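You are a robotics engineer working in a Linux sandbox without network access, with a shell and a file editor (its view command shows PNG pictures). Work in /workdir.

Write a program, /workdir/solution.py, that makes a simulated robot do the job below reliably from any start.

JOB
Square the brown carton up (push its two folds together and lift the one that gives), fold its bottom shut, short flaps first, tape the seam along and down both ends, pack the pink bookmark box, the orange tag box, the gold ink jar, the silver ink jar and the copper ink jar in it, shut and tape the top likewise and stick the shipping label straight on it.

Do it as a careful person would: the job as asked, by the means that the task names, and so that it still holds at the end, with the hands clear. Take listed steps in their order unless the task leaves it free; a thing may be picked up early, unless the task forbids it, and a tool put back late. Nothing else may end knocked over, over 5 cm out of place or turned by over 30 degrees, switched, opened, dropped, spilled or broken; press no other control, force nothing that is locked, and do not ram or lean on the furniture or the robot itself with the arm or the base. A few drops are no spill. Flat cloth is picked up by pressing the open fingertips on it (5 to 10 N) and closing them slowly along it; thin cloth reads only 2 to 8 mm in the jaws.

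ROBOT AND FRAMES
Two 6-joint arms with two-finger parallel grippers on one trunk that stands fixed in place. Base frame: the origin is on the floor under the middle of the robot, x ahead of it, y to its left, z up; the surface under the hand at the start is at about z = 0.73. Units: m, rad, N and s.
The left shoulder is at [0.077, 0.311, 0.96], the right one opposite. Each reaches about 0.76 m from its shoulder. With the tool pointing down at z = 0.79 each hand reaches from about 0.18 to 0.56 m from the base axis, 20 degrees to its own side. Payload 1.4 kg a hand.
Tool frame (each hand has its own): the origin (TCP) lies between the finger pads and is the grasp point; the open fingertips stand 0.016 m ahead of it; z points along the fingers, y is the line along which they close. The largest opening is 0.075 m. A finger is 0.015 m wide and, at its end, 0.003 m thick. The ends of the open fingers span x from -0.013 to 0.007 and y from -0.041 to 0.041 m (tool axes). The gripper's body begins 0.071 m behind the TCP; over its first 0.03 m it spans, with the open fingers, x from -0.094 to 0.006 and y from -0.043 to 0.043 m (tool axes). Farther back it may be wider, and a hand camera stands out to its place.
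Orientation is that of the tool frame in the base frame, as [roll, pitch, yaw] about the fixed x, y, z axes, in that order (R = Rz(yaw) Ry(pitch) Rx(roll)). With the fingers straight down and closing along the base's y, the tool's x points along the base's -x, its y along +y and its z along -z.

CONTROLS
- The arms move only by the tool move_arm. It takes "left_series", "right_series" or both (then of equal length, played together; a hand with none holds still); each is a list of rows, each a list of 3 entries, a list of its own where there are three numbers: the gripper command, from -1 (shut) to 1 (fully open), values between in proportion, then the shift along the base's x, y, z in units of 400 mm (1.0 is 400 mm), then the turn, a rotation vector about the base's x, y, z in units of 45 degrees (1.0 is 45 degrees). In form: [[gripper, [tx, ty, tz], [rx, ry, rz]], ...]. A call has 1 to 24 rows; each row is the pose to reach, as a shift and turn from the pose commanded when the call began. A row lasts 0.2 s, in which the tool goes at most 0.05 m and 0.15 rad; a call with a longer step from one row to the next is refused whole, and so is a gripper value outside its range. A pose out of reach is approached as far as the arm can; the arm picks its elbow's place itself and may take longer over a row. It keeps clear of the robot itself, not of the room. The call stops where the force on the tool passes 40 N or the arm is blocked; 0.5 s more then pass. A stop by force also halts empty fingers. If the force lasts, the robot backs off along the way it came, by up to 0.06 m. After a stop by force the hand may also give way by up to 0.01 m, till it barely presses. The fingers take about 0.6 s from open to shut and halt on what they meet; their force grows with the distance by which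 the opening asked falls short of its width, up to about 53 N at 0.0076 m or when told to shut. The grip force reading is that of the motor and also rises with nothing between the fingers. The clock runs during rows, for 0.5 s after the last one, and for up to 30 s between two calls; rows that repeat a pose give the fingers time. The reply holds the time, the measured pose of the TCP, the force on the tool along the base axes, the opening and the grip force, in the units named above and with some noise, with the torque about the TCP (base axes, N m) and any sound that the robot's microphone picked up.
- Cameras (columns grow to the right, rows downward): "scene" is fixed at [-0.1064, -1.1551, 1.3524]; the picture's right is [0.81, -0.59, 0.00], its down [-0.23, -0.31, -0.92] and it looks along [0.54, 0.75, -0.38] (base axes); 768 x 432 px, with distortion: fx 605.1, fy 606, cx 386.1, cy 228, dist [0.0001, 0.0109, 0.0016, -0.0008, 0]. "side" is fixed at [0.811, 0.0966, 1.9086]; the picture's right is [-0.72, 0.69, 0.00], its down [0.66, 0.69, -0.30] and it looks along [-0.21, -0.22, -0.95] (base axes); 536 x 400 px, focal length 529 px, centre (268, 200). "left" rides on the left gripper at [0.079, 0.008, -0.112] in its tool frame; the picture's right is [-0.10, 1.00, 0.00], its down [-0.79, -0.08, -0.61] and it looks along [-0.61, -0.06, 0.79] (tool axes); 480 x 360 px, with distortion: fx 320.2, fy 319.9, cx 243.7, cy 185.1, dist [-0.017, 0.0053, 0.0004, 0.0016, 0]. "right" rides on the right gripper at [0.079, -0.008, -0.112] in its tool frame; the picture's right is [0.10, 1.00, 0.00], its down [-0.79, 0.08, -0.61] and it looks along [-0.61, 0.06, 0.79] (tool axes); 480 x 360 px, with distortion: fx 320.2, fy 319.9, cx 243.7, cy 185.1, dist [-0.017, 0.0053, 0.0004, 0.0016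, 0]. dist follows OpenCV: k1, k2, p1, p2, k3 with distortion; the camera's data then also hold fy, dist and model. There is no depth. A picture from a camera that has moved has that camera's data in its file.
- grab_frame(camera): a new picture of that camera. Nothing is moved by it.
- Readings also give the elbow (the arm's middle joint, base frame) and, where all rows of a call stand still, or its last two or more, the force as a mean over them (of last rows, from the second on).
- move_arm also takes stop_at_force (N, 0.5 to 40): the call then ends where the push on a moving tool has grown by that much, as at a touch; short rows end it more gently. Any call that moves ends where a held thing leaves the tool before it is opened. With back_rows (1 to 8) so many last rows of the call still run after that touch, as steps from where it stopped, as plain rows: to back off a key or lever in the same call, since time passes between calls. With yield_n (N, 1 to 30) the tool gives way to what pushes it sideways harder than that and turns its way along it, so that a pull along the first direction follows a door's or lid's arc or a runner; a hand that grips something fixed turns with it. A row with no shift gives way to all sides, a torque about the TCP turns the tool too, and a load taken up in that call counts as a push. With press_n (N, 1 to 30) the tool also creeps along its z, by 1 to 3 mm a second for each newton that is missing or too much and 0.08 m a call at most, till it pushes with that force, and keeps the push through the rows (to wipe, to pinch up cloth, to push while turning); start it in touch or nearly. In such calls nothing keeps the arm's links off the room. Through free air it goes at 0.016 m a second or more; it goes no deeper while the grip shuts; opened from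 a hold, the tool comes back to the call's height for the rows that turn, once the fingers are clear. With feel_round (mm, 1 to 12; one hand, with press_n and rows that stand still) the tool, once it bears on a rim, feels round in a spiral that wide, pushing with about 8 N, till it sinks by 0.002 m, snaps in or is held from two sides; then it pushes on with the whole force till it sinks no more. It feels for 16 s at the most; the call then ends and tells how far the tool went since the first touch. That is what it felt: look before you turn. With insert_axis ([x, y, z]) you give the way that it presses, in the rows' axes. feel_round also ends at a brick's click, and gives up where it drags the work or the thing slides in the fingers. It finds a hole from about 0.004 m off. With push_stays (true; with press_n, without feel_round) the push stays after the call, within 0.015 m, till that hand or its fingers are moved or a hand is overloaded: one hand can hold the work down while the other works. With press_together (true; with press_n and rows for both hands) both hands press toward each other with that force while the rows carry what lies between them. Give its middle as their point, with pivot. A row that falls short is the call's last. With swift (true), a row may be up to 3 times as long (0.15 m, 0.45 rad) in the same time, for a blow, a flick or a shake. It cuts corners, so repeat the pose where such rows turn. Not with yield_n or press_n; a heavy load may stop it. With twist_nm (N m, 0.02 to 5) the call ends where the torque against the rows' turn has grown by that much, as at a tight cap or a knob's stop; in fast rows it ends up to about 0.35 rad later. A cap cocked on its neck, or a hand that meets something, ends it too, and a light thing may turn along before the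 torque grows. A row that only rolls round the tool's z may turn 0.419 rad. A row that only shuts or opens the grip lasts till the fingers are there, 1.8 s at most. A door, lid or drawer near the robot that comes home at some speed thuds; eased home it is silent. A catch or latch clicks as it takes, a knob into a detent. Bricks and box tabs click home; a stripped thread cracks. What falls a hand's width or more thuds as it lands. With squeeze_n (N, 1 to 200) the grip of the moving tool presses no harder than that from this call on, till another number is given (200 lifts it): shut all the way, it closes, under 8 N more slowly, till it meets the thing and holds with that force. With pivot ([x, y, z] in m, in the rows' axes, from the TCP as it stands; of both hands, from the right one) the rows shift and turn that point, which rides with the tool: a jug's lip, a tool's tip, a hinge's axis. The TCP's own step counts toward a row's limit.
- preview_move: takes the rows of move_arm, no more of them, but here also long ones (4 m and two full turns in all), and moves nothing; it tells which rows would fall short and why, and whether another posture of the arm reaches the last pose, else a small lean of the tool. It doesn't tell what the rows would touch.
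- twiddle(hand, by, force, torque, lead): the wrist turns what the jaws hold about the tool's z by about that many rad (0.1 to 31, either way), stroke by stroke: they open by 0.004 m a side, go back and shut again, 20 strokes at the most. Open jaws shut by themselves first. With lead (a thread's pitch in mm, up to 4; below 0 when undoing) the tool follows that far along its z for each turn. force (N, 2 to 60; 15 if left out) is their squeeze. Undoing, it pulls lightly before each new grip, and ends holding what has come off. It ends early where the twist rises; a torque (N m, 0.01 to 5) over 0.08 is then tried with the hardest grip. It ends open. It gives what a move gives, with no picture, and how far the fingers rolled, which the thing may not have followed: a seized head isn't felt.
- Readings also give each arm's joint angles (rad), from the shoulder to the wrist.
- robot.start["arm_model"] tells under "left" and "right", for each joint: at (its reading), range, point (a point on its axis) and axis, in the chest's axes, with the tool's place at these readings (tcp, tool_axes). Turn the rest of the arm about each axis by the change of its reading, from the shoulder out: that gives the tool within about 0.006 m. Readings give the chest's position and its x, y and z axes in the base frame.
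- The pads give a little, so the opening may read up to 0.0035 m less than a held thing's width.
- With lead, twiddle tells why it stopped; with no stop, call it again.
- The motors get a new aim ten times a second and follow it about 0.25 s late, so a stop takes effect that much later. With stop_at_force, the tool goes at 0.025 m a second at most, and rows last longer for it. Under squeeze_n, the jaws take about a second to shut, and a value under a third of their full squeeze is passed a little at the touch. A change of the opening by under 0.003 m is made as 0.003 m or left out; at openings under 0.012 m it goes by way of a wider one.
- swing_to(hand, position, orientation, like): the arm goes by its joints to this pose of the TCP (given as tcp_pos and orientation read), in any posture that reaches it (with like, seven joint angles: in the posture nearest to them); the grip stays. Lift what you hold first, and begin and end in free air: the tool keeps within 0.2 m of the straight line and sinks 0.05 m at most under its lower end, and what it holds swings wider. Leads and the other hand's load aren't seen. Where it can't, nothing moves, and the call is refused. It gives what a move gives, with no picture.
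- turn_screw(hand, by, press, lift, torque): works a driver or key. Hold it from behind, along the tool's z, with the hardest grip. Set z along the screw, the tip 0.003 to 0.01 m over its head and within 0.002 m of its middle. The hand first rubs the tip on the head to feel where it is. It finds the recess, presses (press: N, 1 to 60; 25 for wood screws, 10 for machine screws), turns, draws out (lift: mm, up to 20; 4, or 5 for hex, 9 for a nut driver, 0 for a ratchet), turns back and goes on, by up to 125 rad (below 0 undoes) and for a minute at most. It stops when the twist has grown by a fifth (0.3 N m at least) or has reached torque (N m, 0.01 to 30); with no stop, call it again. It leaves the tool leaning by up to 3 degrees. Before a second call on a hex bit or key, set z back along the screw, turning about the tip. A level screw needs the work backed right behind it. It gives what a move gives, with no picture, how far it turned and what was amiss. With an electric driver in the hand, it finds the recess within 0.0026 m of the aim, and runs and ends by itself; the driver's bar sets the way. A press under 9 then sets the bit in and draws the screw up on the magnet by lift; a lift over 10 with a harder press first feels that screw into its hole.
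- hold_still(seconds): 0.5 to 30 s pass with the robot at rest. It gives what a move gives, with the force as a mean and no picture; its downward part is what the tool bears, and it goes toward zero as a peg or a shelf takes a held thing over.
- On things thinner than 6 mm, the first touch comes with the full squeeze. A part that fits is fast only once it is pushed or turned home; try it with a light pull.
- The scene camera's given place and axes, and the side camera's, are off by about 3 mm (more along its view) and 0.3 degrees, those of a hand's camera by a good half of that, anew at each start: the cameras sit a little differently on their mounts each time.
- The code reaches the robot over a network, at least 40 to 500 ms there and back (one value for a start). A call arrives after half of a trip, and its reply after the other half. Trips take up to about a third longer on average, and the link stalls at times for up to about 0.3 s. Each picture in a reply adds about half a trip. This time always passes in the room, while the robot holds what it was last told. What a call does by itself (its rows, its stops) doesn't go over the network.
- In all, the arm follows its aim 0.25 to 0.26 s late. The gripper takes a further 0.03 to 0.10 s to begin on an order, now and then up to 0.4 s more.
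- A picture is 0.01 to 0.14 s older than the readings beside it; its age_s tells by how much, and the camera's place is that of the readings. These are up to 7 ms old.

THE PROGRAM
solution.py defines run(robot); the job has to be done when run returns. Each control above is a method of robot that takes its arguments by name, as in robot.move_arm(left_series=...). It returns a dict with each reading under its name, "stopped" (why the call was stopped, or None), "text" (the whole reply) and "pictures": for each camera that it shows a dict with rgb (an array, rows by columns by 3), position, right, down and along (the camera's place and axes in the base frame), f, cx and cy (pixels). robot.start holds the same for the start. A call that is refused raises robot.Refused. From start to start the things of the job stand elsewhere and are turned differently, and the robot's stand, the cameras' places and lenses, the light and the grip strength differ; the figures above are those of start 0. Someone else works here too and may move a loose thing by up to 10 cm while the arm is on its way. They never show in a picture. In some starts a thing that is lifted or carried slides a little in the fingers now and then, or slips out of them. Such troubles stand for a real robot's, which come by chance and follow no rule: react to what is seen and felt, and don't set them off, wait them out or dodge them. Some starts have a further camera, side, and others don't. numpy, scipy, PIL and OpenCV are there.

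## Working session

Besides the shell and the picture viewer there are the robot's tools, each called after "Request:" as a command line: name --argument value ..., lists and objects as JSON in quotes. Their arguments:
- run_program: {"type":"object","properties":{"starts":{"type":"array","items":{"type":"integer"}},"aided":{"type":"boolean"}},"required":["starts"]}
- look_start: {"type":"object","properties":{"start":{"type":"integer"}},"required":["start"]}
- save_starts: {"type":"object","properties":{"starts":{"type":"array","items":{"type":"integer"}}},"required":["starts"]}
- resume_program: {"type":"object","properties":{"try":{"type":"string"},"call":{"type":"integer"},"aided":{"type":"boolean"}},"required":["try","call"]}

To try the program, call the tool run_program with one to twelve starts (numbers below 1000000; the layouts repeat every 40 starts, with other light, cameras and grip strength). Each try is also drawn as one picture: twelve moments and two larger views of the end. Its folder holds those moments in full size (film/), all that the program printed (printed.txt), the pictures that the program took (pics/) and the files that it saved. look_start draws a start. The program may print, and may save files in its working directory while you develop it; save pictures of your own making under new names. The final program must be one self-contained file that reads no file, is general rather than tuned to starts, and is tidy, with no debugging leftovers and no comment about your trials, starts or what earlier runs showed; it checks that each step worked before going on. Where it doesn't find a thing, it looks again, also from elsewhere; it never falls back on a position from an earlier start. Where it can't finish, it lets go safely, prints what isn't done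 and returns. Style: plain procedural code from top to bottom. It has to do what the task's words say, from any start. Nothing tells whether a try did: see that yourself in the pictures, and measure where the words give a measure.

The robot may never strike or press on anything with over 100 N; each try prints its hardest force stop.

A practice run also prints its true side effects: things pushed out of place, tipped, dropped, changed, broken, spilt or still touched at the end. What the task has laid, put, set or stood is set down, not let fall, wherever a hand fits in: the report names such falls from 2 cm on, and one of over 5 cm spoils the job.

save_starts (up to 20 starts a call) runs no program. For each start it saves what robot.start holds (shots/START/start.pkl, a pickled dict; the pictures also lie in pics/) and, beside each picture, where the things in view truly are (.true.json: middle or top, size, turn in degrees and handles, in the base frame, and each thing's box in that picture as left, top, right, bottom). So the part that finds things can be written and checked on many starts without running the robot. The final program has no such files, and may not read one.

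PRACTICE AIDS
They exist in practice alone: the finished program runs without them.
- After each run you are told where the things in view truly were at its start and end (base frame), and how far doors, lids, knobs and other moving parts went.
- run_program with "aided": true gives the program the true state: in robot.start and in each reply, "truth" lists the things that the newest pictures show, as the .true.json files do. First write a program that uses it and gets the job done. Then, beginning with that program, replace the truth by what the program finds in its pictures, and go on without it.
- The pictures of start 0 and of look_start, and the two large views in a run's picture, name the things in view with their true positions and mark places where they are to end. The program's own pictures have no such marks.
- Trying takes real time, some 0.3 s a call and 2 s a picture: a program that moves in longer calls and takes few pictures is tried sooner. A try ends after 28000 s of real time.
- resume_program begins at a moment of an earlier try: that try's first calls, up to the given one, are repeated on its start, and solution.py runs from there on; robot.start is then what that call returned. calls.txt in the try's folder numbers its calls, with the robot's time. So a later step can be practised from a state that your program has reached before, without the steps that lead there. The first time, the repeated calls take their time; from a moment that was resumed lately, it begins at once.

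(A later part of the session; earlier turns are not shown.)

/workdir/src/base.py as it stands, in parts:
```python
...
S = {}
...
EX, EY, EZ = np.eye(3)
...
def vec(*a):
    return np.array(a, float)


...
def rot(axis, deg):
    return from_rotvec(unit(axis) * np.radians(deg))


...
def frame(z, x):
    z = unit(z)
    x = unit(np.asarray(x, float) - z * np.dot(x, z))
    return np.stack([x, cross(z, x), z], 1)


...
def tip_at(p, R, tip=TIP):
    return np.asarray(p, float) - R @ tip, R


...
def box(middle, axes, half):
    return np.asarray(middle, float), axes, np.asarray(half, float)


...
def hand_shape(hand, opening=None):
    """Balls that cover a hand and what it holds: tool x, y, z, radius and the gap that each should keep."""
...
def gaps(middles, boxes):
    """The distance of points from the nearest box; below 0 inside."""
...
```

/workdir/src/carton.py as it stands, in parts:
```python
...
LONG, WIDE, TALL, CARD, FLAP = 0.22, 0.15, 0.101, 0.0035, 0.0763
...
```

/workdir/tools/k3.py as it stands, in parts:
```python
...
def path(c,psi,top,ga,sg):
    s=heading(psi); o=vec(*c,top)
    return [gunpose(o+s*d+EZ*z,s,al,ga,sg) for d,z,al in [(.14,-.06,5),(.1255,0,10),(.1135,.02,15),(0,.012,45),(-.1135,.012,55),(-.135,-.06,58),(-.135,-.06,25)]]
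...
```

```bash
cd /workdir && cat src/square.py src/turn.py src/flaps.py src/gun.py exp/a4.py
```

```text
# ---------------------------------------------------------------- squaring the carton up

FACE = vec(0.007, 0, 0.016)


def stop_pose(foot, u, lean, tilt, height):
    """The left fingers as a stop at the carton's left fold."""
    return touching(foot + height * EZ, rot(cross(u, EZ), -lean) @ rot(u, -tilt) @ frame(-EZ, cross(EZ, u)), -EZ)


def lifter_pose(foot, u, opened, lean, tilt):
    """The flat of the right fingers leaning over the fold that gives."""
    a = np.radians(opened)
    fold = foot - LONG * u + WIDE * (np.sin(a) * EZ - np.cos(a) * u) - min(opened / 15, 1) * (0.002 * EZ + 0.003 * u)
    return tip_at(fold + 0.001 * EZ, rot(cross(u, EZ), -lean) @ frame(-EZ, u) @ rot(EX, tilt), FACE)


def diagonal_push(u, opened, force, down):
    a = np.radians(opened)
    slope = min(np.tan(0.6 * a), WIDE * np.sin(a) / (LONG + WIDE * np.cos(a))) if opened < 90 else 0.7
    return -force * u - down * EZ, force * (u - slope * EZ)


def square_up(place, yaw):
    c, boxes = S['carton'], obstacles('carton')[1:]
    u = c['axes'][:, 0]
    foot, u2 = folds(c)[1] * vec(1, 1, 0) + TABLE * EZ + 0.001 * u, heading(yaw)
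    foot2 = place + TABLE * EZ + LONG / 2 * u2
    S['point']['right'] = FACE
    (stop, _), cost = easiest('left', [((lean - 20) / 40 + abs(tilt - 5) / 40, [(*stop_pose(foot, u, lean, tilt, h), lean, tilt) for h in (0, 0.04)])
                                       for lean in (20, 30, 40) for tilt in (5, 15, 25, 35)], boxes, 0)
    lifter, cost2 = easiest('right', [(abs(tilt) / 40, [(*lifter_pose(foot, u, a, 14, tilt), tilt) for a in (0, 75)]) for tilt in range(-40, 41, 10)], boxes, 0)
    lean, tilt, spin = stop[2], stop[3], lifter[0][2]
    late, cost3 = easiest('right', [(abs(t) / 80, [(*lifter_pose(foot2, u2, a, l, t), t) for a, l in ((75, 5), (100, 14), (135, 25))]) for t in range(-50, 51, 10)], boxes, 0)
    log('square', lean, tilt, spin, late[0][2], cost, cost2, cost3)

    def at(gap, height, rise):
        return dict(left=[stop_pose(foot + gap * u, u, lean, tilt, height)], right=[shifted(lifter_pose(foot, u, 0, 14, spin), rise * EZ - gap * u)])

    for hand, way in at(0.02, 0.04, 0.04).items():
        S['grip'][hand] = -1
        travel(hand, way[0])
    move(**at(0.014, 0.008, 0.009), step=0.015)
    settle(*HANDS, tries=2)
    move(**at(0.014, -0.004, 0), step=0.003)
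    push(left=-3 * EZ)
    move(**at(0, -0.002, 0), step=0.003)
    push(left=-8 * u - 3 * EZ, right=6 * u)
    go('right', *at(0, 0, 0.023)['right'], step=0.005)
    push(left=-26 * u - 8 * EZ, right=26 * u)
    for opened, force in ((15, 26), (20, 22), (25, 18), (30, 15), (40, 10), (50, 7), (60, 5), (75, 4)):
        left, right = diagonal_push(u, opened, force, 2 + force / 5)
        move(left=[stop_pose(foot, u, lean, tilt, -0.002) + (left,)], right=[lifter_pose(foot, u, opened, 14, spin) + (right,)], step=0.01, rest=0)
    true_carton('scene')

    def bent(t, opened, force, off=0):
        way = heading(bearing(u) + t * wrap(yaw - bearing(u)))
        left, right = diagonal_push(way, opened, force, 0)
        late_lean = np.interp(opened, [80, 100, 135], [14 - 9 * t, 14, 25])
        return dict(left=[stop_pose(foot + (foot2 - foot) * t, way, max(lean, np.interp(opened, [75, 90], [0, 62])), tilt + (5 - tilt) * t, np.interp(opened, [75, 90], [0.004, 0.02])) + (left,)],
                    right=[shifted(lifter_pose(foot + (foot2 - foot) * t, way, opened, late_lean, spin + (late[0][2] - spin) * t), off * EZ) + (right,)])

    for t, opened in ((0.1, 75), (0.4, 75), (0.7, 75), (1, 75), (1, 90), (1, 105), (1, 120), (1, 135)):
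        move(**bent(t, opened, 4), step=0.01, rest=0)
        if opened in (75, 135): true_carton('scene')
    wait(2)
    for opened, off in ((120, 0), (105, 0.002), (95, 0.008), (90, 0.018)):
        move(**bent(1, opened, 0, off), step=0.01, rest=0)
    move(left=[shifted(goal('left'), 0.04 * u2 + 0.03 * EZ)], right=[shifted(goal('right'), 0.01 * EZ - 0.04 * u2)])
    S['point']['right'] = TIP


# ---------------------------------------------------------------- turning the carton over

def lay_down(place, yaw):
    """Clasps the standing carton between the two hands' fingertips and lifts it, so that it swings onto its far wall."""
    c = S['carton']
    along = seam(c, 0)[1]
    spot = c['axes'].T @ (0.042 * cross(along, EZ) - 0.022 * EZ)
    turn = wrap(yaw - bearing(along), 180)
    start, end = c['middle'] + c['axes'] @ spot, place + rot(EZ, turn) @ rot(along, -90) @ c['axes'] @ spot
    states = []
    for tipped, share, lift in ((0, 0, 0), (25, 0, 0), (50, 0, 0.006), (105, 0.5, 0.03), (105, 1, 0.03), (90, 1, 0)):
        s = on_table(moved(c, rot(EZ, turn * share) @ rot(along, -tipped)))
        states.append((moved(s, by=(start + (end - start) * share - s['middle'] - s['axes'] @ spot) * vec(1, 1, 0) + lift * EZ), rot(EZ, turn * share) @ along))
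    ways, sides = {}, {'left': 1, 'right': -1}
    for hand, side in sides.items():
        S['grip'][hand] = -1
        stages = [touches(s['middle'] + s['axes'] @ spot - side * (LONG / 2 + CARD) * line, side * line, boxes=obstacles('carton'), soft=plates(s), force=6 * line)
                  for s, line in states]
        for i in (0, -1):
            stages[i]['off'] = -0.03 * side * states[i][1]
        ways[hand], cost = plan(hand, stages)
        log('clasp', hand, round(cost, 1), [(R[:, 2].round(2), R[:, 0].round(1)) for p, R in ways[hand][::len(states) - 1]])

    def at(i, gap=0.0, force=0):
        return {h: [shifted(ways[h][i], -gap * side * states[i][1]) + (force * side * states[i][1],)] for h, side in sides.items()}

    for hand, way in at(0, 0.025).items():
        travel(hand, way[0][:2])
    settle(*HANDS, tries=1)
    move(**at(0, 0.002), step=0.01, rest=0)
    for i in range(len(states)):
        move(**at(i, 0, 6), step=0.01, turn=0.08, rest=8 if i == 2 else 1)
        t = true_carton('scene'); log('   fingers in carton', [(1000 * t['axes'].T @ (tip(h) - t['middle'])).round(0) for h in HANDS])
    move(**at(-1))
    move(**at(-1, 0.03), step=0.015)
    note_carton(states[-1][0])


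def swinging(c, axis, angle, place, yaw):
    """States of a carton that is lifted, tipped about a level axis, turned by yaw and set down at a place."""
    def state(share, lift):
        s = on_table(moved(c, rot(EZ, yaw * share ** 1.5) @ rot(axis, angle * min(1, 1.15 * share))))
        return moved(s, by=(place - c['middle']) * vec(1, 1, 0) * share + lift * EZ)

    count = int(max(abs(angle), abs(yaw)) / 20) + 2
    return [c] + [state(i / count, 0.018) for i in range(count + 1)] + [state(1, 0)]


def flap_holds(hand, states, flaps):
    """The easiest way to take the carton through its states by one of these flaps: cost and tool poses, the first and last off the flap."""
    best, c, boxes = (np.inf, None), states[0], obstacles('carton')
    for k in flaps:
        at, reach, normal = flap_frame(c, k)
        spots = [at + reach * (FLAP - 0.018) + hinge(c, k)[1] * side for side in (-0.025, 0, 0.025)]
        p, R = [np.concatenate(part) for part in zip(*[pinches(spot, normal, 0)['poses'] for spot in spots])]
        off = p + 0.05 * reach - 0.02 * R[..., 2]
        cost = sum(pose_costs(hand, at, R, boxes + plates(c), None, 0.035) for at in (p, off)) + 100 * (R[..., 2] @ reach > -0.3)
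        p, off, R, cost = p[cost < 20], off[cost < 20], R[cost < 20], cost[cost < 20]
        way = [(s['middle'] + (at - c['middle']) @ c['axes'] @ s['axes'].T, s['axes'] @ c['axes'].T @ R)
               for s, at in [(c, off)] + [(s, p) for s in states] + [(states[-1], off)]]
        if len(cost):
            cost = cost + np.max([pose_costs(hand, p, R, boxes) for p, R in way], 0)
            i = cost.argmin()
            best = min(best, (cost[i], [(p[i], R[i]) for p, R in way]), key=lambda b: b[0])
    return best


def take_round(choices, flaps):
    """Takes the carton by a flap through the easiest of several lists of states."""
    (cost, way), states = min(((flap_holds('right', states, flaps), states) for states in choices), key=lambda b: b[0][0])
    log('round', cost, [i for i, s in enumerate(choices) if s is states], way and [way[i][1][:, 2].round(2) for i in (0, -1)])
    open_to('right', 0.035)
    travel('right', way[0])
    settle('right', tries=1)
    go('right', way[1], step=0.02)
    grip('right', 0, rows=4, squeeze_n=15)
    go('right', *way[2:-2], step=0.02, turn=0.1)
    true_carton('scene')
    go('right', shifted(way[-2], -0.003 * EZ), step=0.006)
    grip('right', 0.035, squeeze_n=200)
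    go('right', way[-1], step=0.02)
    note_carton(states[-1])


def stand_up(end, place):
    """Stands the lying carton at a place with this end up."""
    c = S['carton']
    axis = cross(hinge(c, 4 * end)[3], EZ)
    take_round([swinging(c, axis, 90, place, yaw) for yaw in range(-150, -90, 10)], range(4 * end, 4 * end + 4))


def slew(end, place, yaw):
    """Brings the standing carton to a place, its long walls along yaw."""
    c = S['carton']
    take_round([swinging(c, EX, 0, place, wrap(yaw - bearing(c['axes'][:, 0]), 180))], range(4 * end, 4 * end + 4))


# ---------------------------------------------------------------- folding the flaps

def bent(c, flaps, angle):
    angles = c['flaps'].copy()
    angles[list(flaps)] = angle
    return dict(c, flaps=angles)


def squared(c, k):
    """The carton once it is square, the wall of flap k having kept its middle."""
    s = dict(c, opened=90.0)
    return moved(s, by=hinge(c, k)[0] - hinge(s, k)[0])


def tuck_way(hand, c, k, steps, sides):
    """The easiest way to take flap k between the fingers and fold it through steps of flap angle, hand angle and opening.
    Gives the poses, the first two of which lead to the flap, and the point of the outer finger that bears on it."""
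    s = squared(c, k)
    at, reach, normal = flap_frame(s, k, 0)
    axis, along = cross(normal, reach), hinge(s, k)[1]
    spots = [0.054 * reach + along * side for side in sides]
    p0, R0 = [np.concatenate(part) for part in zip(*[pinches(spot, normal, 0)['poses'] for spot in spots])]
    keep = R0[..., 2] @ reach < -0.35
    p0, R0 = p0[keep], R0[keep]
    corner = np.where(R0[..., 0] @ reach < 0, 0.007, -0.004)[:, None] * EX + 0.016 * EZ
    lead = (R0 @ corner[..., None])[..., 0]
    now = rot(EZ, bearing(hinge(c, k)[1]) - bearing(along)) @ rot(axis, c['flaps'][k])
    way = [(at + (p0 - lead + back * (0.04 * reach - 0.015 * R0[..., 2])) @ now.T, now @ R0) for back in (1, 0)]
    costs = [pose_costs(hand, p, R, obstacles('carton') + plates(c), None, 0.04) for p, R in way]
    for flap, angle, opening in steps:
        p = at + (p0 + CARD / 2 * normal) @ rot(axis, flap).T - (lead + opening / 2 * normal) @ rot(axis, angle).T
        way.append((p, rot(axis, angle) @ R0))
        rest = [b for i, b in enumerate(plates(s)) if i != 4 + k]
        costs.append(pose_costs(hand, *way[-1], obstacles('carton'), None, opening, soft=rest))
    i = (np.max(costs, 0) + 0.1 * np.sum(costs, 0)).argmin()
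    log('tuck', k, np.array(costs)[:, i].round(1), (p0[i] @ along).round(3), R0[i][:, 2].round(2), R0[i][:, 0].round(2))
    return [(p[i], R[i]) for p, R in way], corner[i], np.sign(R0[i][:, 1] @ normal) * EY


def tuck(k):
    """Bends a flap in between the fingers, then opens them and pushes it home with the outer one."""
    c = S['carton']
    most, last = (55, 120) if k % 2 else (50, 92)
    held = [(a, a, CARD) for a in np.linspace(c['flaps'][k], most, 5)]
    pushed = [(most + 5, most, 0.013), (most + 12, most - 5, 0.02), (most + 20, most - 13, 0.028), (most + 30, most - 23, 0.035),
              ((most + 30 + last) / 2, most - 35, 0.035), (last, most - 40, 0.035)]
    (near, start, *way), corner, outer = tuck_way('right', c, k, held + pushed, np.linspace(-1, 1, 7) * (0.045 if k % 2 else 0.08))
    open_to('right', 0.04)
    travel('right', near)
    settle('right', tries=1)
    go('right', start, step=0.02)
    grip('right', 0, rows=4, squeeze_n=40)
    go('right', way[0] + (-2 * EZ,), *way[1:5], turn=0.08)
    true_carton('scene')
    for (angle, _, opening), pose in zip(pushed, way[5:]):
        open_to('right', opening)
        S['point']['right'] = corner + opening / 2 * outer
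        go('right', pose + (-(4 if k % 2 else 6) / np.sin(np.radians(angle)) * EZ,), step=0.01, turn=0.08, rest=0)
        settle('right', tol=0.004, tries=2)
        true_carton('scene')
    wait(2)
    true_carton('scene')
    S['trim']['right'] *= 0
    go('right', shifted(way[-2], 0.004 * EZ) + (0 * EZ,), shifted(way[-2], 0.03 * EZ), step=0.008)
    S['point']['right'] = TIP
    withdraw('right', (hinge(c, k)[0][2] + 0.11 - tip('right')[2]) * EZ)
    note_carton(true_carton('scene', 'side'))


def crease(k):
    """Pushes a short flap into the carton and pinches it against its wall, so that it stays down."""
    c = S['carton']
    at, along, out, end = hinge(c, k)
    p, R = [np.concatenate(part) for part in zip(*[pinches(at + along * side, out, 0)['poses'] for side in np.arange(-0.045, 0.046, 0.015)])]
    p, R = p[R[..., 2] @ end < -0.7] - 0.016 * R[R[..., 2] @ end < -0.7][..., 2], R[R[..., 2] @ end < -0.7]
    steps = [(0.07, 0.008, 0.075), (0.025, 0.008, 0.075), (0, 0.016, 0.075), (-0.032, 0.02, 0.075), (-0.032, 0.012, 0.045), (-0.032, 0.004, 0.02), (-0.032, 0.003, 0.006)]
    boxes = obstacles('carton') + [b for i, b in enumerate(plates(c)) if i not in (4 + k, k % 4)]
    costs = [pose_costs('right', p + height * end - inward * out, R, boxes, None, opening) for height, inward, opening in steps]
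    i = (np.max(costs, 0) + 0.1 * np.sum(costs, 0)).argmin()
    log('crease', k, np.array(costs)[:, i].round(1), ((p[i] + 0.016 * R[i][:, 2] - at) @ along).round(3), R[i][:, 2].round(2), R[i][:, 0].round(2))
    way = [(p[i] + height * end - inward * out, R[i]) for height, inward, _ in steps]
    open_to('right', 0.075)
    travel('right', way[0])
    settle('right', tries=1)
    S['point']['right'] = vec(0.001, -0.038 * np.sign(R[i][:, 1] @ out), 0.016)
    go('right', way[1], way[2] + (-3 * EZ,), way[3] + (-4 * EZ,), step=0.01)
    true_carton('scene', 'side')
    for j in (4, 5, 6):
        open_to('right', steps[j][2])
        go('right', way[j] + (-2 * EZ,), step=0.005, rest=2)
        true_carton('scene', 'side')
    for j in (5, 4, 3):
        open_to('right', steps[j][2])
        go('right', way[j], step=0.005)
    true_carton('scene', 'side')
    go('right', way[2] + (0 * EZ,), way[1], step=0.006)
    go('right', way[0])
    S['point']['right'] = TIP
    note_carton(true_carton('scene', 'side'))


def seam(c, end):
    """The middle of the shut end's outer face and the direction along it, away from the left arm."""
    u = c['axes'][:, 0]
    return (hinge(c, 4 * end)[0] + hinge(c, 4 * end + 2)[0]) / 2 + CARD / 2 * EZ, u * np.sign(u @ (c['middle'] - shoulder('left')))


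def roll_flap(k):
    """The left hand takes a long flap by its corner and rolls it in."""
    c = S['carton']
    at, reach, normal = flap_frame(c, k, 0)
    axis, along = cross(normal, reach), seam(c, k // 4)[1]
    R0 = np.array([frame(np.cos(a) * along - np.sin(a) * reach, -reach) for a in np.radians([0, 8, 16, 24])])
    p0 = 0.056 * reach - 0.078 * along - R0 @ vec(0.007, 0, 0.016)
    steps = [(c['flaps'][k], 0.055, 0.04), (c['flaps'][k], 0, 0.04), (20, 0, CARD), (40, 0, CARD), (60, 0, CARD), (78, 0, CARD), (44, 0, CARD), (40, 0, 0.03), (40, 0.055, 0.03)]
    way = [(at + (p0 - back * R0[..., 2]) @ rot(axis, a).T, rot(axis, a) @ R0) for a, back, _ in steps]
    rest = [b for i, b in enumerate(plates(c)) if i != 4 + k]
    costs = [pose_costs('left', p, R, obstacles('carton'), S['want']['right'], step[2], soft=rest) for (p, R), step in zip(way, steps)]
    i = (np.max(costs, 0) + 0.1 * np.sum(costs, 0)).argmin()
    log('roll', k, i, np.array(costs)[:, i].round(1))
    way = [(p[i], R[i]) for p, R in way]
    open_to('left', 0.04)
    travel('left', way[0])
    settle('left', tries=1)
    go('left', way[1], step=0.02)
    grip('left', 0, rows=4, squeeze_n=200)
    go('left', way[2] + (-3 * EZ,), *way[3:6], turn=0.08)
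    true_carton('scene')
    go('left', way[6] + (-EZ,), turn=0.08, rest=0)
    true_carton('scene')
    open_to('left', 0.03)
    go('left', way[7] + (0 * EZ,), rest=2)
    go('left', way[8], step=0.015)
    note_carton(true_carton('scene', 'side'))


def press_flaps(end):
    """The left hand's open fingers, one on each long flap, press both shut and stay there."""
    c = S['carton']
    middle, along = seam(c, end)
    corner = vec(0.007, 0, 0.016)
    R = frame(along - EZ, -EZ)
    spot = middle - 0.09 * along
    open_to('left', 0.075)
    travel('left', tip_at(spot + 0.075 * EZ, R, corner))
    settle('left', tries=2)
    S['point']['left'] = corner
    for height, opening, force in ((0.045, 0.075, 1), (0.035, 0.07, 7), (0.022, 0.055, 10), (0.01, 0.04, 12), (0, 0.03, 13)):
        open_to('left', opening)
        go('left', tip_at(spot + height * EZ, R, corner) + (-force * EZ,), step=0.01)
        true_carton('scene')
    note_carton(true_carton('side'))


# ---------------------------------------------------------------- the tape gun

ROLLER, ROLLER_RADIUS = vec(0.104, -0.051, 0), 0.012
GUN_BALLS = np.array([[0, 0, 0, 0.056], [0.104, -0.051, 0.013, 0.014], [0.104, -0.051, -0.013, 0.014], [0.08, -0.035, 0, 0.024]]
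                     + [[x, -0.025, 0, 0.018] for x in (-0.125, -0.15, -0.175)])


def lying_gun(place, yaw):
    """The gun's frame: the roll's middle, x along the handle to the nose, z along the roll's axis."""
    return vec(place[0], place[1], TABLE + 0.029), rot(EZ, yaw)


def note_gun(gun):
    p, G = S['gun'] = gun
    S['things']['gun'] = [box(p, G, [0.05, 0.05, 0.027]), box(p + G @ vec(0.085, -0.04, 0), G, [0.032, 0.024, 0.027]),
                          box(p + G @ vec(-0.125, -0.025, 0), G, [0.065, 0.011, 0.015])]


def gun_hold(side, slant, spot=-0.08):
    """The tool's pose on the handle, in the gun's frame; its camera is toward the nose where side is 1."""
    R = rot(EY, -slant) @ frame(-EZ, side * EX)
    return tip_at(vec(spot, -0.025, -0.016), R)


def within(outer, inner):
    return outer[0] + outer[1] @ inner[0], outer[1] @ inner[1]


def gun_at(roller, toward, lean):
    """The gun in use: its handle leans from upright by lean, toward the wall where the tape begins."""
    G = rot(cross(toward, EZ), lean) @ np.stack([-EZ, toward, cross(toward, EZ)], 1)
    return roller - G @ ROLLER, G


def beyond(outer, inner):
    """The frame in which inner is the pose that outer is in the base frame."""
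    R = outer[1] @ inner[1].T
    return outer[0] - R @ inner[0], R


def grasp_gun(hold):
    start = within(S['gun'], hold)
    open_to('right', 0.05)
    travel('right', shifted(start, 0.055 * EZ))
    settle('right', tries=1)
    go('right', shifted(start, 0.015 * EZ), step=0.02)
    go('right', start, step=0.005)
    settle('right', tries=1)
    grip('right', 0, rows=5, squeeze_n=200)
    S['hold'] = beyond((np.zeros(3), np.eye(3)), hold)
    S['held']['right'] = np.c_[S['hold'][0] + GUN_BALLS[:, :3] @ S['hold'][1].T, GUN_BALLS[:, 3]]
    S['load']['right'] = np.r_[S['hold'][0] + S['hold'][1] @ vec(-0.01, -0.015, 0), 4.5]
    S['things'].pop('gun')


def drop_gun(gun):
    end = beyond(gun, S['hold'])
    go('right', shifted(end, 0.012 * EZ), step=0.02)
    S['load']['right'] = np.zeros(4)
    go('right', end, step=0.004)
    grip('right', 0.05)
    S['held']['right'] = np.zeros((0, 4))
    go('right', shifted(end, 0.055 * EZ))
    note_gun(gun)


def roller_pose(end, along, height, lean):
    middle, toward = seam(S['carton'], end)
    return beyond(gun_at(middle + along * toward + height * EZ, toward, lean), S['hold'])


def steady(end, others):
    """The left fingertips press on the carton's far corner, clear of the right arm at these joint angles."""
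    c = S['carton']
    middle, along = seam(c, end)
    choices = [touching(middle + a * along + 0.058 * cross(EZ, along), tool_axes(), -EZ) for a in (-0.085, -0.06, -0.03)]
    p, R = [np.concatenate(part) for part in zip(*choices)]
    cost = np.max([pose_costs('left', p, R, obstacles('carton'), q, 0, plates(c)) for q in others], 0) + 3 * (1 + R[:, 2, 2]) ** 2
    hold = p[cost.argmin()], R[cost.argmin()]
    log('steady', cost.min(), hold[1][:, 2].round(2), hold[1][:, 0].round(2))
    go('left', shifted(goal('left'), 0.03 * EZ - 0.01 * along) + (0 * EZ,), step=0.01)
    S['point']['left'], S['grip']['left'] = TIP, -1
    travel('left', shifted(hold, 0.03 * EZ))
    settle('left', tries=1)
    go('left', shifted(hold, 0.004 * EZ), step=0.01, rest=0)
    go('left', hold + (-13 * EZ,))

def run(robot):
    resume(robot, '054_start37', 236)
    L, R = LONG / 2 + CARD, ROLLER_RADIUS
    s = seam(S['carton'], 0)[1]
    S['point']['right'] = S['hold'][0] + S['hold'][1] @ ROLLER
    def at(along, height, lean, fs=0, fz=0):
        return roller_pose(0, along, height, lean) + (fs * s + fz * EZ,)
    go('right', at(L + R + .04, .03, 0), at(L + R + .03, -.06, -10), step=.02)
    settle('right', tries=1)
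    go('right', at(L + R + .004, -.06, -10), step=.008, rest=0)
    go('right', at(L + R, -.06, -10, -5))
    true_carton('scene')
    go('right', at(L + R, -.012, -10, -5), step=.006)
    true_carton('scene')
    go('right', at(L + R, -.003, -8, -3), step=.003)
    go('right', at(L + .7 * R, .7 * R, -3, -2, -2), step=.003)
    go('right', at(L, R, 3, 0, -4), step=.003)
    true_carton('scene')
    go('right', at(L - .03, R, 10, 0, -5), at(0, R, 12, 0, -5), step=.012)
    true_carton('scene')
    way = [at(-.06, R, 30, 0, -5), at(-L + .01, R, 45, 0, -5), at(-L, R, 48, 1, -4), at(-L - .7 * R, .7 * R, 52, 2, -2), at(-L - R, 0, 55, 4, -1), at(-L - R, -.01, 55, 6), at(-L - R, -.06, 55, 6)]
    steady(0, [joints('right', *w[:2]) for w in way])
    true_carton('scene')
    mark('steady')
    for w in way:
        go('right', w, step=.008)
        true_carton('scene')
    go('right', at(-L - R, -.06, 55), at(-L - R - .05, -.04, 55), step=.008)
    true_carton('scene')
    go('right', at(-L - R - .05, .05, 45))
    go('left', shifted(goal('left'), 0.03 * EZ) + (0 * EZ,), step=0.01)
    mark('taped')
```

Request:
resume_program --try "061_start37" --call 332 --aided true

```text
start 37: the program ran to its end; ended at 739 s after 179 calls; force stops 0; side effects: copper ink jar was let fall 3 cm into its place; picture: runs/062_start37/film.png
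truly, at the start (base frame, m): brown carton middle [0.46, -0.155, 0.732], turned -90.0 degrees; pink bookmark box middle [0.385, 0.105, 0.746], turned -90.0 degrees; brown carton inside top [0.415, -0.155, 0.808], turned -90.0 degrees; orange tag box middle [0.47, 0.105, 0.75], turned -90.0 degrees; gold ink jar middle [0.548, 0.169, 0.754], turned -90.0 degrees; silver ink jar middle [0.548, 0.105, 0.754], turned -90.0 degrees; copper ink jar middle [0.548, 0.041, 0.754], turned -90.0 degrees; shipping label middle [0.677, 0.04, 0.805], turned -90.0 degrees; brown carton left bottom flap middle [0.375, -0.12, 0.738], turned to 0.0 degrees (shut 90.0, open 0.0); brown carton front bottom flap middle [0.371, -0.155, 0.732], turned to 0.0 degrees (shut 90.0, open 0.0); brown carton left wall middle [0.46, -0.12, 0.738], turned to 2.0 degrees (shut 90.0, open 0.0); brown carton back bottom flap middle [0.371, -0.305, 0.741], turned to 0.0 degrees (shut 90.0, open 0.0); brown carton right bottom flap middle [0.375, -0.34, 0.734], turned to -0.0 degrees (shut 90.0, open 0.0); brown carton back wall middle [0.46, -0.305, 0.741], turned to 178.0 degrees (shut 90.0, open 0.0); brown carton left top flap middle [0.545, -0.12, 0.738], turned to 0.0 degrees (shut 90.0, open 0.0); brown carton right wall middle [0.46, -0.34, 0.734], turned to 2.0 degrees (shut 90.0, open 0.0)
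truly, at the end (base frame, m): brown carton middle [0.498, -0.137, 0.782], turned -43.0 degrees; pink bookmark box middle [0.482, -0.181, 0.749], turned 138.0 degrees; brown carton inside top [0.446, -0.193, 0.738], turned -43.0 degrees; orange tag box middle [0.497, -0.18, 0.777], turned -43.0 degrees; gold ink jar middle [0.484, -0.265, 0.757], turned -162.0 degrees; silver ink jar middle [0.417, -0.028, 0.75], turned -76.0 degrees; copper ink jar middle [0.414, -0.2, 0.756], turned -147.0 degrees; shipping label middle [0.677, 0.04, 0.805], turned -90.0 degrees; brown carton back top flap middle [0.398, -0.254, 0.871], turned to -0.8 degrees (shut 90.0, open 0.0); brown carton right top flap middle [0.531, -0.271, 0.867], turned to -0.0 degrees (shut 90.0, open 0.0); brown carton back wall middle [0.399, -0.254, 0.782], turned to 92.6 degrees (shut 90.0, open 0.0); red tape gun middle [0.446, -0.598, 0.759], turned 44.0 degrees; brown carton right wall middle [0.53, -0.271, 0.782], turned to 87.4 degrees (shut 90.0, open 0.0); brown carton left top flap middle [0.366, -0.12, 0.867], turned to 0.0 degrees (shut 90.0, open 0.0); brown carton back bottom flap middle [0.424, -0.226, 0.732], turned to 90.0 degrees (shut 90.0, open 0.0); brown carton front top flap middle [0.497, -0.137, 0.871], turned to 1.3 degrees (shut 90.0, open 0.0)
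truly, parts that move: brown carton left bottom flap turns from 90 (shut) to 0 (open) degrees: 0 at the start, 0 to 93.5 on the way, 89.9 at the end; brown carton front bottom flap turns from 90 (shut) to 0 (open) degrees: 0 at the start, 0 to 90.4 on the way, 90.2 at the end; brown carton left wall turns from 90 (shut) to 0 (open) degrees: 2 at the start, 2 to 87.4 on the way, 87.4 at the end; brown carton back bottom flap turns from 90 (shut) to 0 (open) degrees: 0 at the start, 0 to 90.2 on the way, 90 at the end; brown carton right bottom flap turns from 90 (shut) to 0 (open) degrees: -0 at the start, -0 to 91.5 on the way, 89.9 at the end; brown carton back wall turns from 90 (shut) to 0 (open) degrees: 178 at the start, 92.6 to 178 on the way, 92.6 at the end; brown carton left top flap turns from 90 (shut) to 0 (open) degrees: 0 at the start, -1.5 to 0.9 on the way, 0 at the end; brown carton right wall turns from 90 (shut) to 0 (open) degrees: 2 at the start, 2 to 87.4 on the way, 87.4 at the end
```

View /workdir/runs/062_start37/film.png

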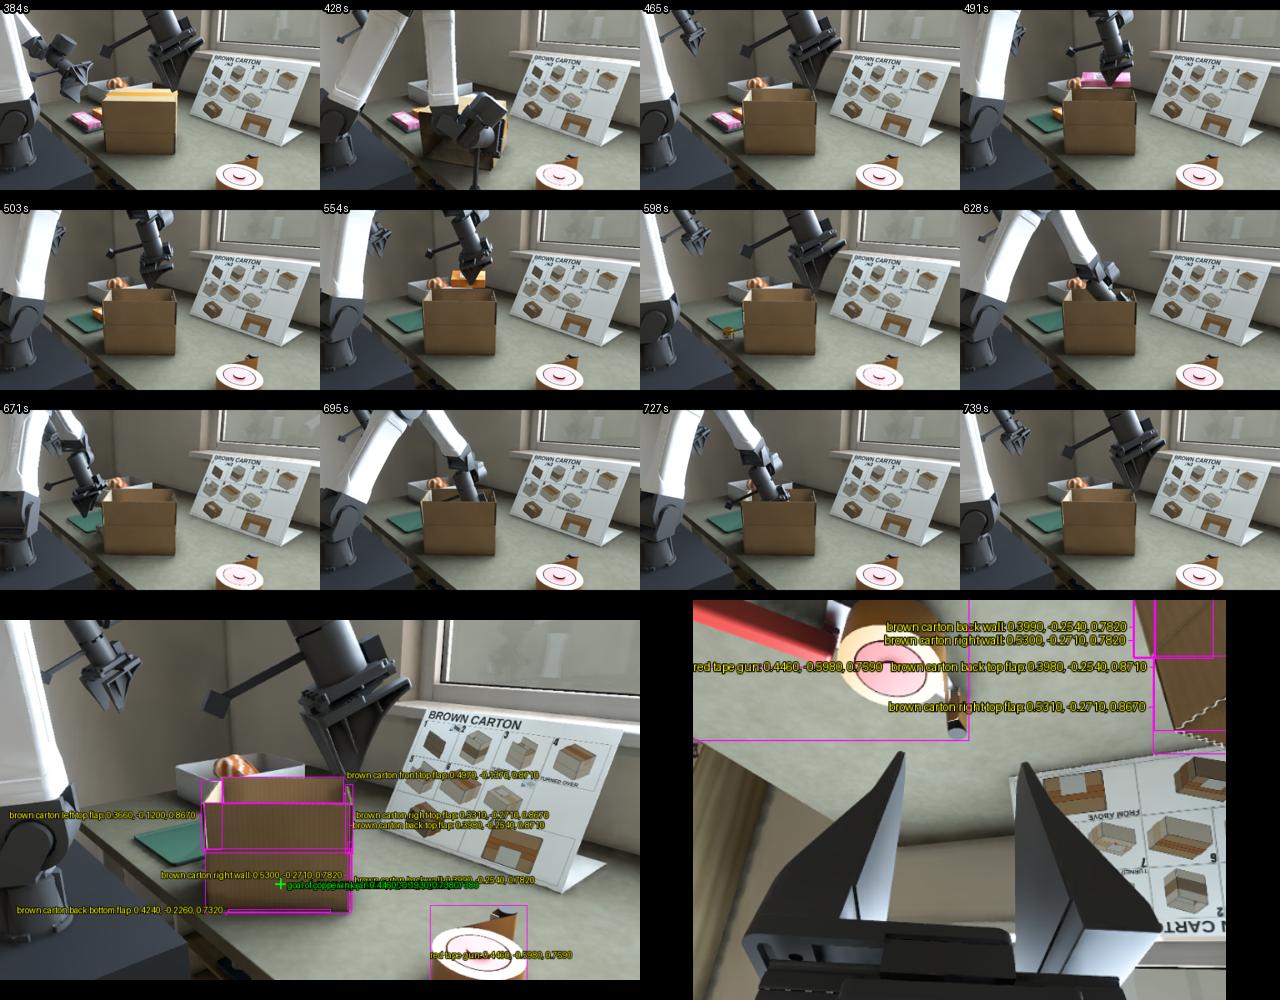

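```bash
cd /workdir && grep -v '^travel' runs/062_start37/log.txt | cut -c1-170 | grep -E 'berth|relay|pack|item|MARK|w(3|4|5)[0-9]\.[0-9]/[12]|w[0-9]\.' | head -90
```

```text
berth pink [ 2.9 14.5 29.5  4.8  5.4 22.4 14.8  3.2  9.9 29.3  8.7  3.3 33.1 19.4  4.5 20.5 32.3 10.3 18.6 34.3 19. ]
pack pink 11 0.317759729564656 3.257250494570146 [ 0.4346  0.0951 -0.8952]
  #345 r [385. 120. 740.] e [-0. -0. -2.] F [-4. -4.  3.] w55.0/23 
  #346 r [382. 116. 787.] e [ -3.  -4. -15.] F [-0. -1. -4.] w55.0/22 
  #347 r [ 484. -141. 1053.] e [-14.  50. 108.] F [4. 2. 1.] w55.0/22 
  #348 r [ 497. -190.  939.] e [-1.  1. -5.] F [1. 0. 1.] w55.0/22 
  #349 r [ 494. -191.  940.] e [-4. -1. -5.] F [-1.  0. -4.] w55.0/23 
  #350 r [ 498. -189.  945.] e [0. 1. 1.] F [-2. -0. -3.] w55.0/23 
  #353 r [ 500. -190.  851.] e [2. 1. 1.] F [ 0. -1.  0.] w55.0/23 
  #354 r [ 498. -192.  849.] e [ 0. -2. -1.] F [0. 1. 1.] w55.0/23 
  #355 r [ 497. -191.  767.] e [-1. -1.  1.] F [-0. -0.  1.] w55.0/22 
  #358 r [ 494. -192.  753.] e [-4. -2. -0.] F [-0. -0.  1.] w55.0/22 
   > item pink [0.483, -0.18, 0.749] 139.0 0 in carton [ 15.  33. -33.]
MARK pink 363
berth orange [ 5.6 22.3 19.9  2.2 10.5 30.9  8.4  3.  16.4 19.9  4.5  6.  35.  11.8  1.7 29.5 22.2  5.7 18.9 34.4 11.5]
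relay orange 1.7046056750336502 [0.43 0.06 0.75] 0.0 [ 0.  0. -1.]
  #370 l [470. 107. 747.] e [-0.  2. -0.] F [-4.  2.  1.] w54.0/22 
  #371 l [467. 109. 798.] e [-3.  4. -9.] F [ 0. -0. -3.] w54.0/21 
  #372 l [434.  57. 794.] e [ 4. -3. -3.] F [-5.  2. -1.] w54.0/22 
  #373 l [428.  60. 754.] e [-2. -0. -5.] F [1. 0. 0.] w54.0/22 
  #374 l [429.  60. 759.] e [-1.  0. -0.] F [-4.  2.  0.] w54.0/22 
  #375 l [428.  60. 746.] e [-2.  0.  1.] F [-4.  2.  5.] w54.0/21 
   > item pink [0.483, -0.18, 0.749] 139.0 0 in carton [ 15.  33. -33.]
   > item orange [0.428, 0.058, 0.75] -1.0 0 in carton [-185.  172.  -32.]
pack orange 14 0.0 1.7046056750336502 [ 0.4898  0.0321 -0.8714]
  #385 r [443.  58. 746.] e [ 0.  0. -1.] F [-2. -1.  4.] w54.0/21 
  #386 r [441.  54. 798.] e [-2. -3. -9.] F [-1. -0. -3.] w54.0/21 
  #387 r [ 504. -196.  944.] e [ 2. -2. -4.] F [ 4.  1. -1.] w54.0/22 
  #388 r [ 502. -194.  946.] e [-1.  0. -2.] F [4. 1. 1.] w54.0/22 
  #389 r [ 501. -196.  949.] e [-1. -2.  1.] F [4. 1. 0.] w54.0/22 
  #392 r [ 504. -195.  868.] e [ 1. -1.  2.] F [ 0. -0.  0.] w54.0/21 
  #393 r [ 504. -193.  868.] e [1. 1. 2.] F [ 0. -0.  1.] w54.0/22 
  #394 r [ 502. -193.  795.] e [-0.  1.  1.] F [ 0.  0. -0.] w54.0/21 
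  #397 r [ 500. -194.  782.] e [-2.  0.  1.] F [-1.  0.  2.] w54.0/22 
   > item pink [0.483, -0.18, 0.749] 139.0 0 in carton [ 15.  33. -33.]
   > item orange [0.493, -0.185, 0.777] -42.0 0 in carton [26. 36. -5.]
MARK orange 402
berth gold [ inf  inf  inf 78.9 49.8 29.9 17.3 25.2 26.3 13.4  8.7  8.7  8.6  8.7]
relay gold 8.579647154901842 [ 0.33 -0.04  0.75] 0.0 [ 0.    -0.454 -0.891]
  #410 l [545. 170. 750.] e [-3.  1. -5.] F [ 2.  0. -0.] w38.2/22 
  #411 l [542. 170. 802.] e [ -6.   1. -13.] F [ 1.  1. -3.] w38.2/22 
  #412 l [327. -41. 794.] e [-3. -1. -7.] F [-2.  4.  2.] w38.2/22 
  #413 l [327. -42. 756.] e [-3. -2. -7.] F [0. 0. 0.] w38.2/22 
  #414 l [331. -36. 757.] e [ 1.  4. -6.] F [-1.  0. -2.] w38.2/22 
  #415 l [329. -36. 746.] e [-1.  4. -3.] F [ 0. -1.  1.] w38.2/22 
   > item pink [0.483, -0.18, 0.749] 139.0 0 in carton [ 15.  32. -33.]
   > item orange [0.493, -0.185, 0.777] -42.0 0 in carton [26. 35. -5.]
   > item gold [0.33, -0.038, 0.75] -76.0 0 in carton [-194.   35.  -32.]
pack gold 12 0.0 8.579647154901842 [ 0.4772 -0.4307 -0.7652]
  #427 r [329. -38. 751.] e [-1.  0.  0.] F [-0. -0.  3.] w37.8/22 
  #428 r [331. -37. 811.] e [1. 1. 0.] F [-0.  0. -3.] w37.8/22 
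  #429 r [ 494. -243.  961.] e [ 6. 22. 14.] F [-0.  0.  0.] w37.8/22 
  #430 r [ 486. -266.  948.] e [-3. -1.  0.] F [0. 0. 0.] w37.8/22 
  #431 r [ 486. -266.  946.] e [-2. -1. -1.] F [-4. -1. -1.] w37.8/22 
  #432 r [ 491. -266.  948.] e [ 2. -1.  1.] F [-3. -0. -3.] w37.8/22 
  #435 r [ 489. -266.  854.] e [ 1. -1.  1.] F [0. 0. 0.] w37.8/22 
  #436 r [ 490. -266.  853.] e [ 2. -1.  1.] F [-0. -0.  1.] w37.8/22 
  #437 r [ 488. -265.  769.] e [-1. -0. -0.] F [-0. -0.  0.] w37.8/22 
  #440 r [ 487. -265.  758.] e [-1.  0.  2.] F [-1.  0.  4.] w37.8/22 
   > item pink [0.482, -0.182, 0.749] 138.0 0 in carton [ 16.  30. -33.]
   > item orange [0.496, -0.181, 0.777] -42.0 0 in carton [25. 40. -5.]
   > item gold [0.485, -0.265, 0.757] -162.0 0 in carton [ 73. -29. -25.]
MARK gold 445
berth silver [ inf  inf 34.2 24.2 12.6  7.   5.2  5.1  9.9 16.6 24.2 32.6 38.7 32.5]
relay silver 5.13428680527489 [ 0.33 -0.04  0.75] 0.0 [ 0.    -0.454 -0.891]
  #452 l [547. 105. 752.] e [-1.  0. -3.] F [-1.  0.  4.] w38.0/23 
  #453 l [544. 106. 805.] e [ -4.   1. -10.] F [ 1. -0. -2.] w38.0/22 
  #454 l [328. -42. 795.] e [-2. -2. -6.] F [-2.  3. -1.] w38.0/22 
  #455 l [324. -39. 756.] e [-6.  1. -7.] F [-0.  0.  1.] w38.0/23 
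  #456 l [334. -38. 762.] e [ 4.  2. -1.] F [-2.  2.  0.] w38.0/22 
  #457 l [332. -37. 748.] e [ 2.  3. -1.] F [-0.  0.  3.] w38.0/22 
   > item pink [0.482, -0.182, 0.749] 138.0 0 in carton [ 15.  33. -33.]
   > item orange [0.496, -0.181, 0.777] -42.0 0 in carton [25. 43. -5.]
   > item gold [0.485, -0.265, 0.757] -162.0 0 in carton [ 74. -26. -25.]
   > item silver [0.332, -0.038, 0.75] -76.0 0 in carton [-193.   37.  -32.]
pack silver 7 0.0 5.13428680527489 [ 0.1856 -0.3036 -0.9344]
  #469 r [330. -40. 751.] e [-2. -2.  0.] F [-2. -2.  0.] w0.0/42 
  #470 r [332. -39. 810.] e [-0. -1. -1.] F [ 0. -0. -2.] w0.0/42 
  #471 r [ 456. -238.  946.] e [-0. -2. -3.] F [-4. -1. -2.] w0.0/42 
  #472 r [ 456. -235.  950.] e [-0.  2.  1.] F [-2. -1. -2.] w0.0/42 
  #473 r [ 458. -236.  949.] e [ 2.  1. -0.] F [4. 1. 1.] w0.0/42 
  #476 r [ 458. -236.  860.] e [1. 1. 5.] F [-0. -1.  2.] w0.0/42 
  #477 r [ 458. -236.  856.] e [2. 1. 1.] F [ 1. -0.  2.] w0.0/42 
  #478 r [ 454. -237.  771.] e [-2. -1. -0.] F [-0. -1.  2.] w0.0/42 
  #481 r [ 456. -236.  759.] e [-0.  0.  1.] F [-0. -0.  2.] w0.0/42 
   > item pink [0.482, -0.181, 0.749] 138.0 0 in carton [ 15.  33. -33.]
   > item orange [0.497, -0.18, 0.777] -43.0 0 in carton [25. 44. -5.]
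   > item gold [0.484, -0.265, 0.757] -162.0 0 in carton [ 73. -27. -25.]
   > item silver [0.417, -0.028, 0.75] -76.0 0 in carton [-137.  102.  -32.]
MARK silver 486
```

```bash
cd /workdir && sed -n '/MARK silver/,$p' runs/062_start37/log.txt | cut -c1-190; grep -A3 '#347' runs/062_start37/log.txt | cut -c1-300; grep -A3 '#429' runs/062_start37/log.txt | cut -c1-300
```

```text
MARK silver 486
berth copper [32.9 12.9  9.9 14.7 27.5 35.6 21.9 13.2 20.5 10.7 11.7 22.4 15.1 33.1]
pack copper 9 0.34918319330421393 10.692917092067875 [ 0.3453 -0.318  -0.8829]
travel right 0.002 [0.055 0.022]
  #487 r [553.  44. 813.] e [5. 3. 8.] F [-4. -3.  0.] w61.1/0 
  #488 r [547.  39. 806.] e [-1. -2.  1.] F [ 1. -1.  1.] w61.1/0 
  #489 r [545.  40. 802.] e [-3. -1. -3.] F [-2. -2.  0.] w61.1/0 
  #490 r [542.  38. 774.] e [-6. -3. -3.] F [ 1. -0.  0.] w61.1/0 
  #491 r [545.  40. 755.] e [-3. -1.  0.] F [-1. -0.  2.] w61.1/0 
  #492 r [547.  40. 752.] e [-1. -1. -3.] F [-7. -6.  2.] w61.1/0 
  #493 r [550.  43. 754.] e [ 2.  2. -1.] F [-6. -4.  1.] w37.8/20 
  #494 r [546.  40. 802.] e [ -2.  -1. -13.] F [-0. -1. -2.] w37.8/21 
travel right 0.004 [0.023 0.041]
  #495 r [ 396. -189.  945.] e [-5. -1. -2.] F [ 2.  0. -0.] w37.8/21 
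  #496 r [ 399. -188.  948.] e [-2.  0.  0.] F [-3. -3. -2.] w37.8/21 
  #497 r [ 403. -189.  948.] e [ 2. -1.  1.] F [-2. -2. -2.] w37.8/21 
   > #499 carton [ 448. -195.  782.] u [-0.74  0.68  0.  ] w [0. 0. 1.] open 87 [90. 90. 90. 90.  1. -2. -1. -0.] fit 0.8 n15
  #500 r [ 412. -199.  852.] e [ 1. -0. -1.] F [1. 0. 1.] w37.8/21 
  #501 r [ 419. -197.  791.] e [-2. 10. 22.] F [-2. -2. 17.] w37.8/21 
   > #503 carton [ 448. -195.  782.] u [-0.73  0.68 -0.  ] w [-0.  0.  1.] open 87 [90. 90. 90. 90.  1. -1. -1. -0.] fit 0.9 n15
  #504 r [ 418. -191.  785.] e [-4. 17. 29.] F [-5. -4. 26.] w37.8/21 
  #505 r [ 418. -191.  785.] e [-4. 18. 29.] F [-4. -2. 27.] w47.9/0 
  #506 r [ 400. -189.  945.] e [-1. -1. -2.] F [-1. -0. -3.] w47.9/0 
   > item pink [0.482, -0.181, 0.749] 138.0 0 in carton [ 15.  34. -33.]
   > item orange [0.497, -0.18, 0.777] -43.0 0 in carton [25. 44. -5.]
   > item gold [0.484, -0.265, 0.757] -162.0 0 in carton [ 73. -27. -25.]
   > item copper [0.414, -0.2, 0.756] -147.0 7 in carton [-22. -27. -26.]
   > #508 carton [ 448. -195.  782.] u [-0.74  0.68  0.  ] w [0. 0. 1.] open 87 [90. 90. 90. 90.  1.  0. -1. -0.] fit 0.8 n15
MARK copper 509
travel right 0.009 [0.05  0.135]
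  #510 r [ 360. -440.  989.] e [ 1. -0. -1.] F [ 3. -0.  2.] w47.9/0 
  #347 r [ 484. -141. 1053.] e [-14.  50. 108.] F [4. 2. 1.] w55.0/22 
  #348 r [ 497. -190.  939.] e [-1.  1. -5.] F [1. 0. 1.] w55.0/22 
  #349 r [ 494. -191.  940.] e [-4. -1. -5.] F [-1.  0. -4.] w55.0/23 
  #350 r [ 498. -189.  945.] e [0. 1. 1.] F [-2. -0. -3.] w55.0/23 
  #429 r [ 494. -243.  961.] e [ 6. 22. 14.] F [-0.  0.  0.] w37.8/22 
  #430 r [ 486. -266.  948.] e [-3. -1.  0.] F [0. 0. 0.] w37.8/22 
  #431 r [ 486. -266.  946.] e [-2. -1. -1.] F [-4. -1. -1.] w37.8/22 
  #432 r [ 491. -266.  948.] e [ 2. -1.  1.] F [-3. -0. -3.] w37.8/22 
```

```bash
cd /workdir && cat tools/env.py tools/k8.py | head -40; cat > tools/k20.py <<'E'
import sys; sys.path.insert(0,'tools')
from env import *
import itertools
# clearance of the hand alone in the shaft, by lean, roll, yaw and place
H=TALL+FLAP-0.002
walls=[box([s*(0.11+.1),0,H/2],np.eye(3),[.1,.4,H/2]) for s in(-1,1)]+[box([0,s*(0.075+.1),H/2],np.eye(3),[.4,.1,H/2]) for s in(-1,1)]
S['grip']={'right':0}; S['held']={'right':np.zeros((0,4))}
shape=hand_shape('right',0.048)[16:]
def clear(s,v,z,lean,roll,yaw):
    R=rot(EZ,yaw)@rot(EX,roll)@rot(EY,-lean)@frame(-EZ,-EX)
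    p,R=tip_at(vec(s,v,z),R)
    m=p+shape[:,:3]@R.T
    m=m[None]+np.linspace(0,.15,16)[:,None,None]*EZ
    return (gaps(m,walls)-shape[:,3]).min()
for z in (0.028,0.052,0.06):
  for s,v in((-.02,-.027),(-.01,-.027),(0,-.027),(.01,-.027),(.02,-.027),(.04,-.027),(.06,-.027),(.08,-.027),(0,0),(0.04,0),(0.08,0)):
    b=max((clear(s,v,z,l,r,y),l,r,y) for l in range(-12,50,4) for r in (-12,-6,0) for y in (-10,0,10))
    print(z,s,v,np.round(b,3))
E
python3 tools/k20.py
```

```text
exec(open('/workdir/tools/t.py').read())
for f in ('carton', 'turn', 'flaps', 'gun', 'pack', 'label'):
    try: exec(open('/workdir/src/%s.py' % f).read())
    except FileNotFoundError: pass
exec(open('/workdir/exp/common.py').read())
log = print
S['fault']={h:np.zeros(11) for h in HANDS}; S['grip']={h:-1 for h in HANDS}; S['held']={h:np.zeros((0,4)) for h in HANDS}; S['things']={}
def scene(dx, dy):
    S['things'] = {}; things37()
    for k in S['things']: S['things'][k] = [(m + vec(dx, dy if k != 'board' else dy, 0), a, h) for m, a, h in S['things'][k]]
import sys; sys.path.insert(0,'tools')
from env import *
import env
out=[]
env.log=lambda *a: out.append(a)
scene(0,0); S['things']={k:v for k,v in S['things'].items() if k in ()}
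def standing(x,y,yaw,end,flaps):
    w = EZ*(1 if end else -1); u=heading(yaw)
    f=np.zeros(8); f[:4]=90 if end else 0; f[4*end:4*end+4]=flaps
    return on_table(carton([x,y,1],np.stack([u,cross(w,u),w],1),90,f))
def tcost(hand,c,k):
    most,last=(55,120) if k%2 else (45,92)
    held=[(a,a,CARD) for a in np.linspace(0,most,3)]
    pushed=[(most+12,most-5,.02),(most+30,most-23,.035),(last,most-40,.035)]
    sides=np.arange(-.045,.046,.0225) if k%2 else np.arange(-.08,.081,.04)
    try: tuck_way(hand,c,k,held+pushed,sides)
    except Exception as e: return 99
    return min(99,out[-1][2].max())
def gcost(c,yaw,slant):
    top=max(hinge(c,k)[0][2] for k in range(8))+.003
    o=vec(*c['middle'][:2],top); s=heading(yaw)
    hold=beyond((np.zeros(3),np.eye(3)),gun_hold(1,slant))
    return min(room('right',*beyond(gun_at(o+s*d+z*EZ,s,al),hold)) for d,z,al in [(.14,-.055,30),(.1255,0,35),(.1135,.02,40),(0,.012,45),(-.1135,.012,50),(-.135,-.06,55),(-.135,-.06,25)])
if __name__=='__main__':
  for end in (0,1):
    for x,y in ((.42,-.2),(.46,-.2),(.50,-.2),(.42,-.3),(.46,-.3),(.46,-.1)):
      line='%d %.2f %.2f '%(end,x,y)
      for yaw in (-50,-35,-20,-5):
        r=[tcost('right',standing(x,y,yaw,end,[0,0,0,0] if k%2 else [0,92,0,92]),4*end+k) for k in (1,3,0,2)]
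        line+='|%d: %s g%.2f '%(yaw,' '.join('%2.0f'%v for v in r),gcost(standing(x,y,yaw,end,[90]*4),yaw,22))
0.028 -0.02 -0.027 [  0.013 -12.    -12.     10.   ]
0.028 -0.01 -0.027 [  0.011  -4.    -12.      0.   ]
0.028 0 -0.027 [  0.012   0.    -12.      0.   ]
0.028 0.01 -0.027 [  0.01   4.   -12.     0.  ]
0.028 0.02 -0.027 [  0.008   8.    -12.      0.   ]
0.028 0.04 -0.027 [  0.012  20.    -12.      0.   ]
0.028 0.06 -0.027 [  0.014  36.    -12.    -10.   ]
0.028 0.08 -0.027 [  0.017  44.    -12.    -10.   ]
0.028 0 0 [0.012 0.    0.    0.   ]
0.028 0.04 0 [ 0.012 20.     0.     0.   ]
0.028 0.08 0 [ 0.023 44.     0.     0.   ]
0.052 -0.02 -0.027 [  0.013 -12.    -12.     10.   ]
0.052 -0.01 -0.027 [  0.013  -4.    -12.      0.   ]
0.052 0 -0.027 [  0.012   0.    -12.      0.   ]
0.052 0.01 -0.027 [  0.01   4.   -12.     0.  ]
0.052 0.02 -0.027 [  0.008   8.    -12.      0.   ]
0.052 0.04 -0.027 [  0.012  20.    -12.      0.   ]
0.052 0.06 -0.027 [  0.014  36.    -12.    -10.   ]
0.052 0.08 -0.027 [  0.02  48.   -12.   -10.  ]
0.052 0 0 [0.013 0.    0.    0.   ]
0.052 0.04 0 [ 0.012 20.     0.     0.   ]
0.052 0.08 0 [ 0.023 44.     0.     0.   ]
0.06 -0.02 -0.027 [  0.015  -8.    -12.     10.   ]
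0.06 -0.01 -0.027 [  0.014  -4.    -12.      0.   ]
0.06 0 -0.027 [  0.013   0.    -12.      0.   ]
0.06 0.01 -0.027 [  0.01   4.   -12.     0.  ]
0.06 0.02 -0.027 [  0.008   8.    -12.      0.   ]
0.06 0.04 -0.027 [  0.012  20.    -12.      0.   ]
0.06 0.06 -0.027 [  0.014  36.    -12.    -10.   ]
0.06 0.08 -0.027 [  0.02  48.   -12.   -10.  ]
0.06 0 0 [0.013 0.    0.    0.   ]
0.06 0.04 0 [ 0.012 20.     0.     0.   ]
0.06 0.08 0 [ 0.023 44.     0.     0.   ]
```

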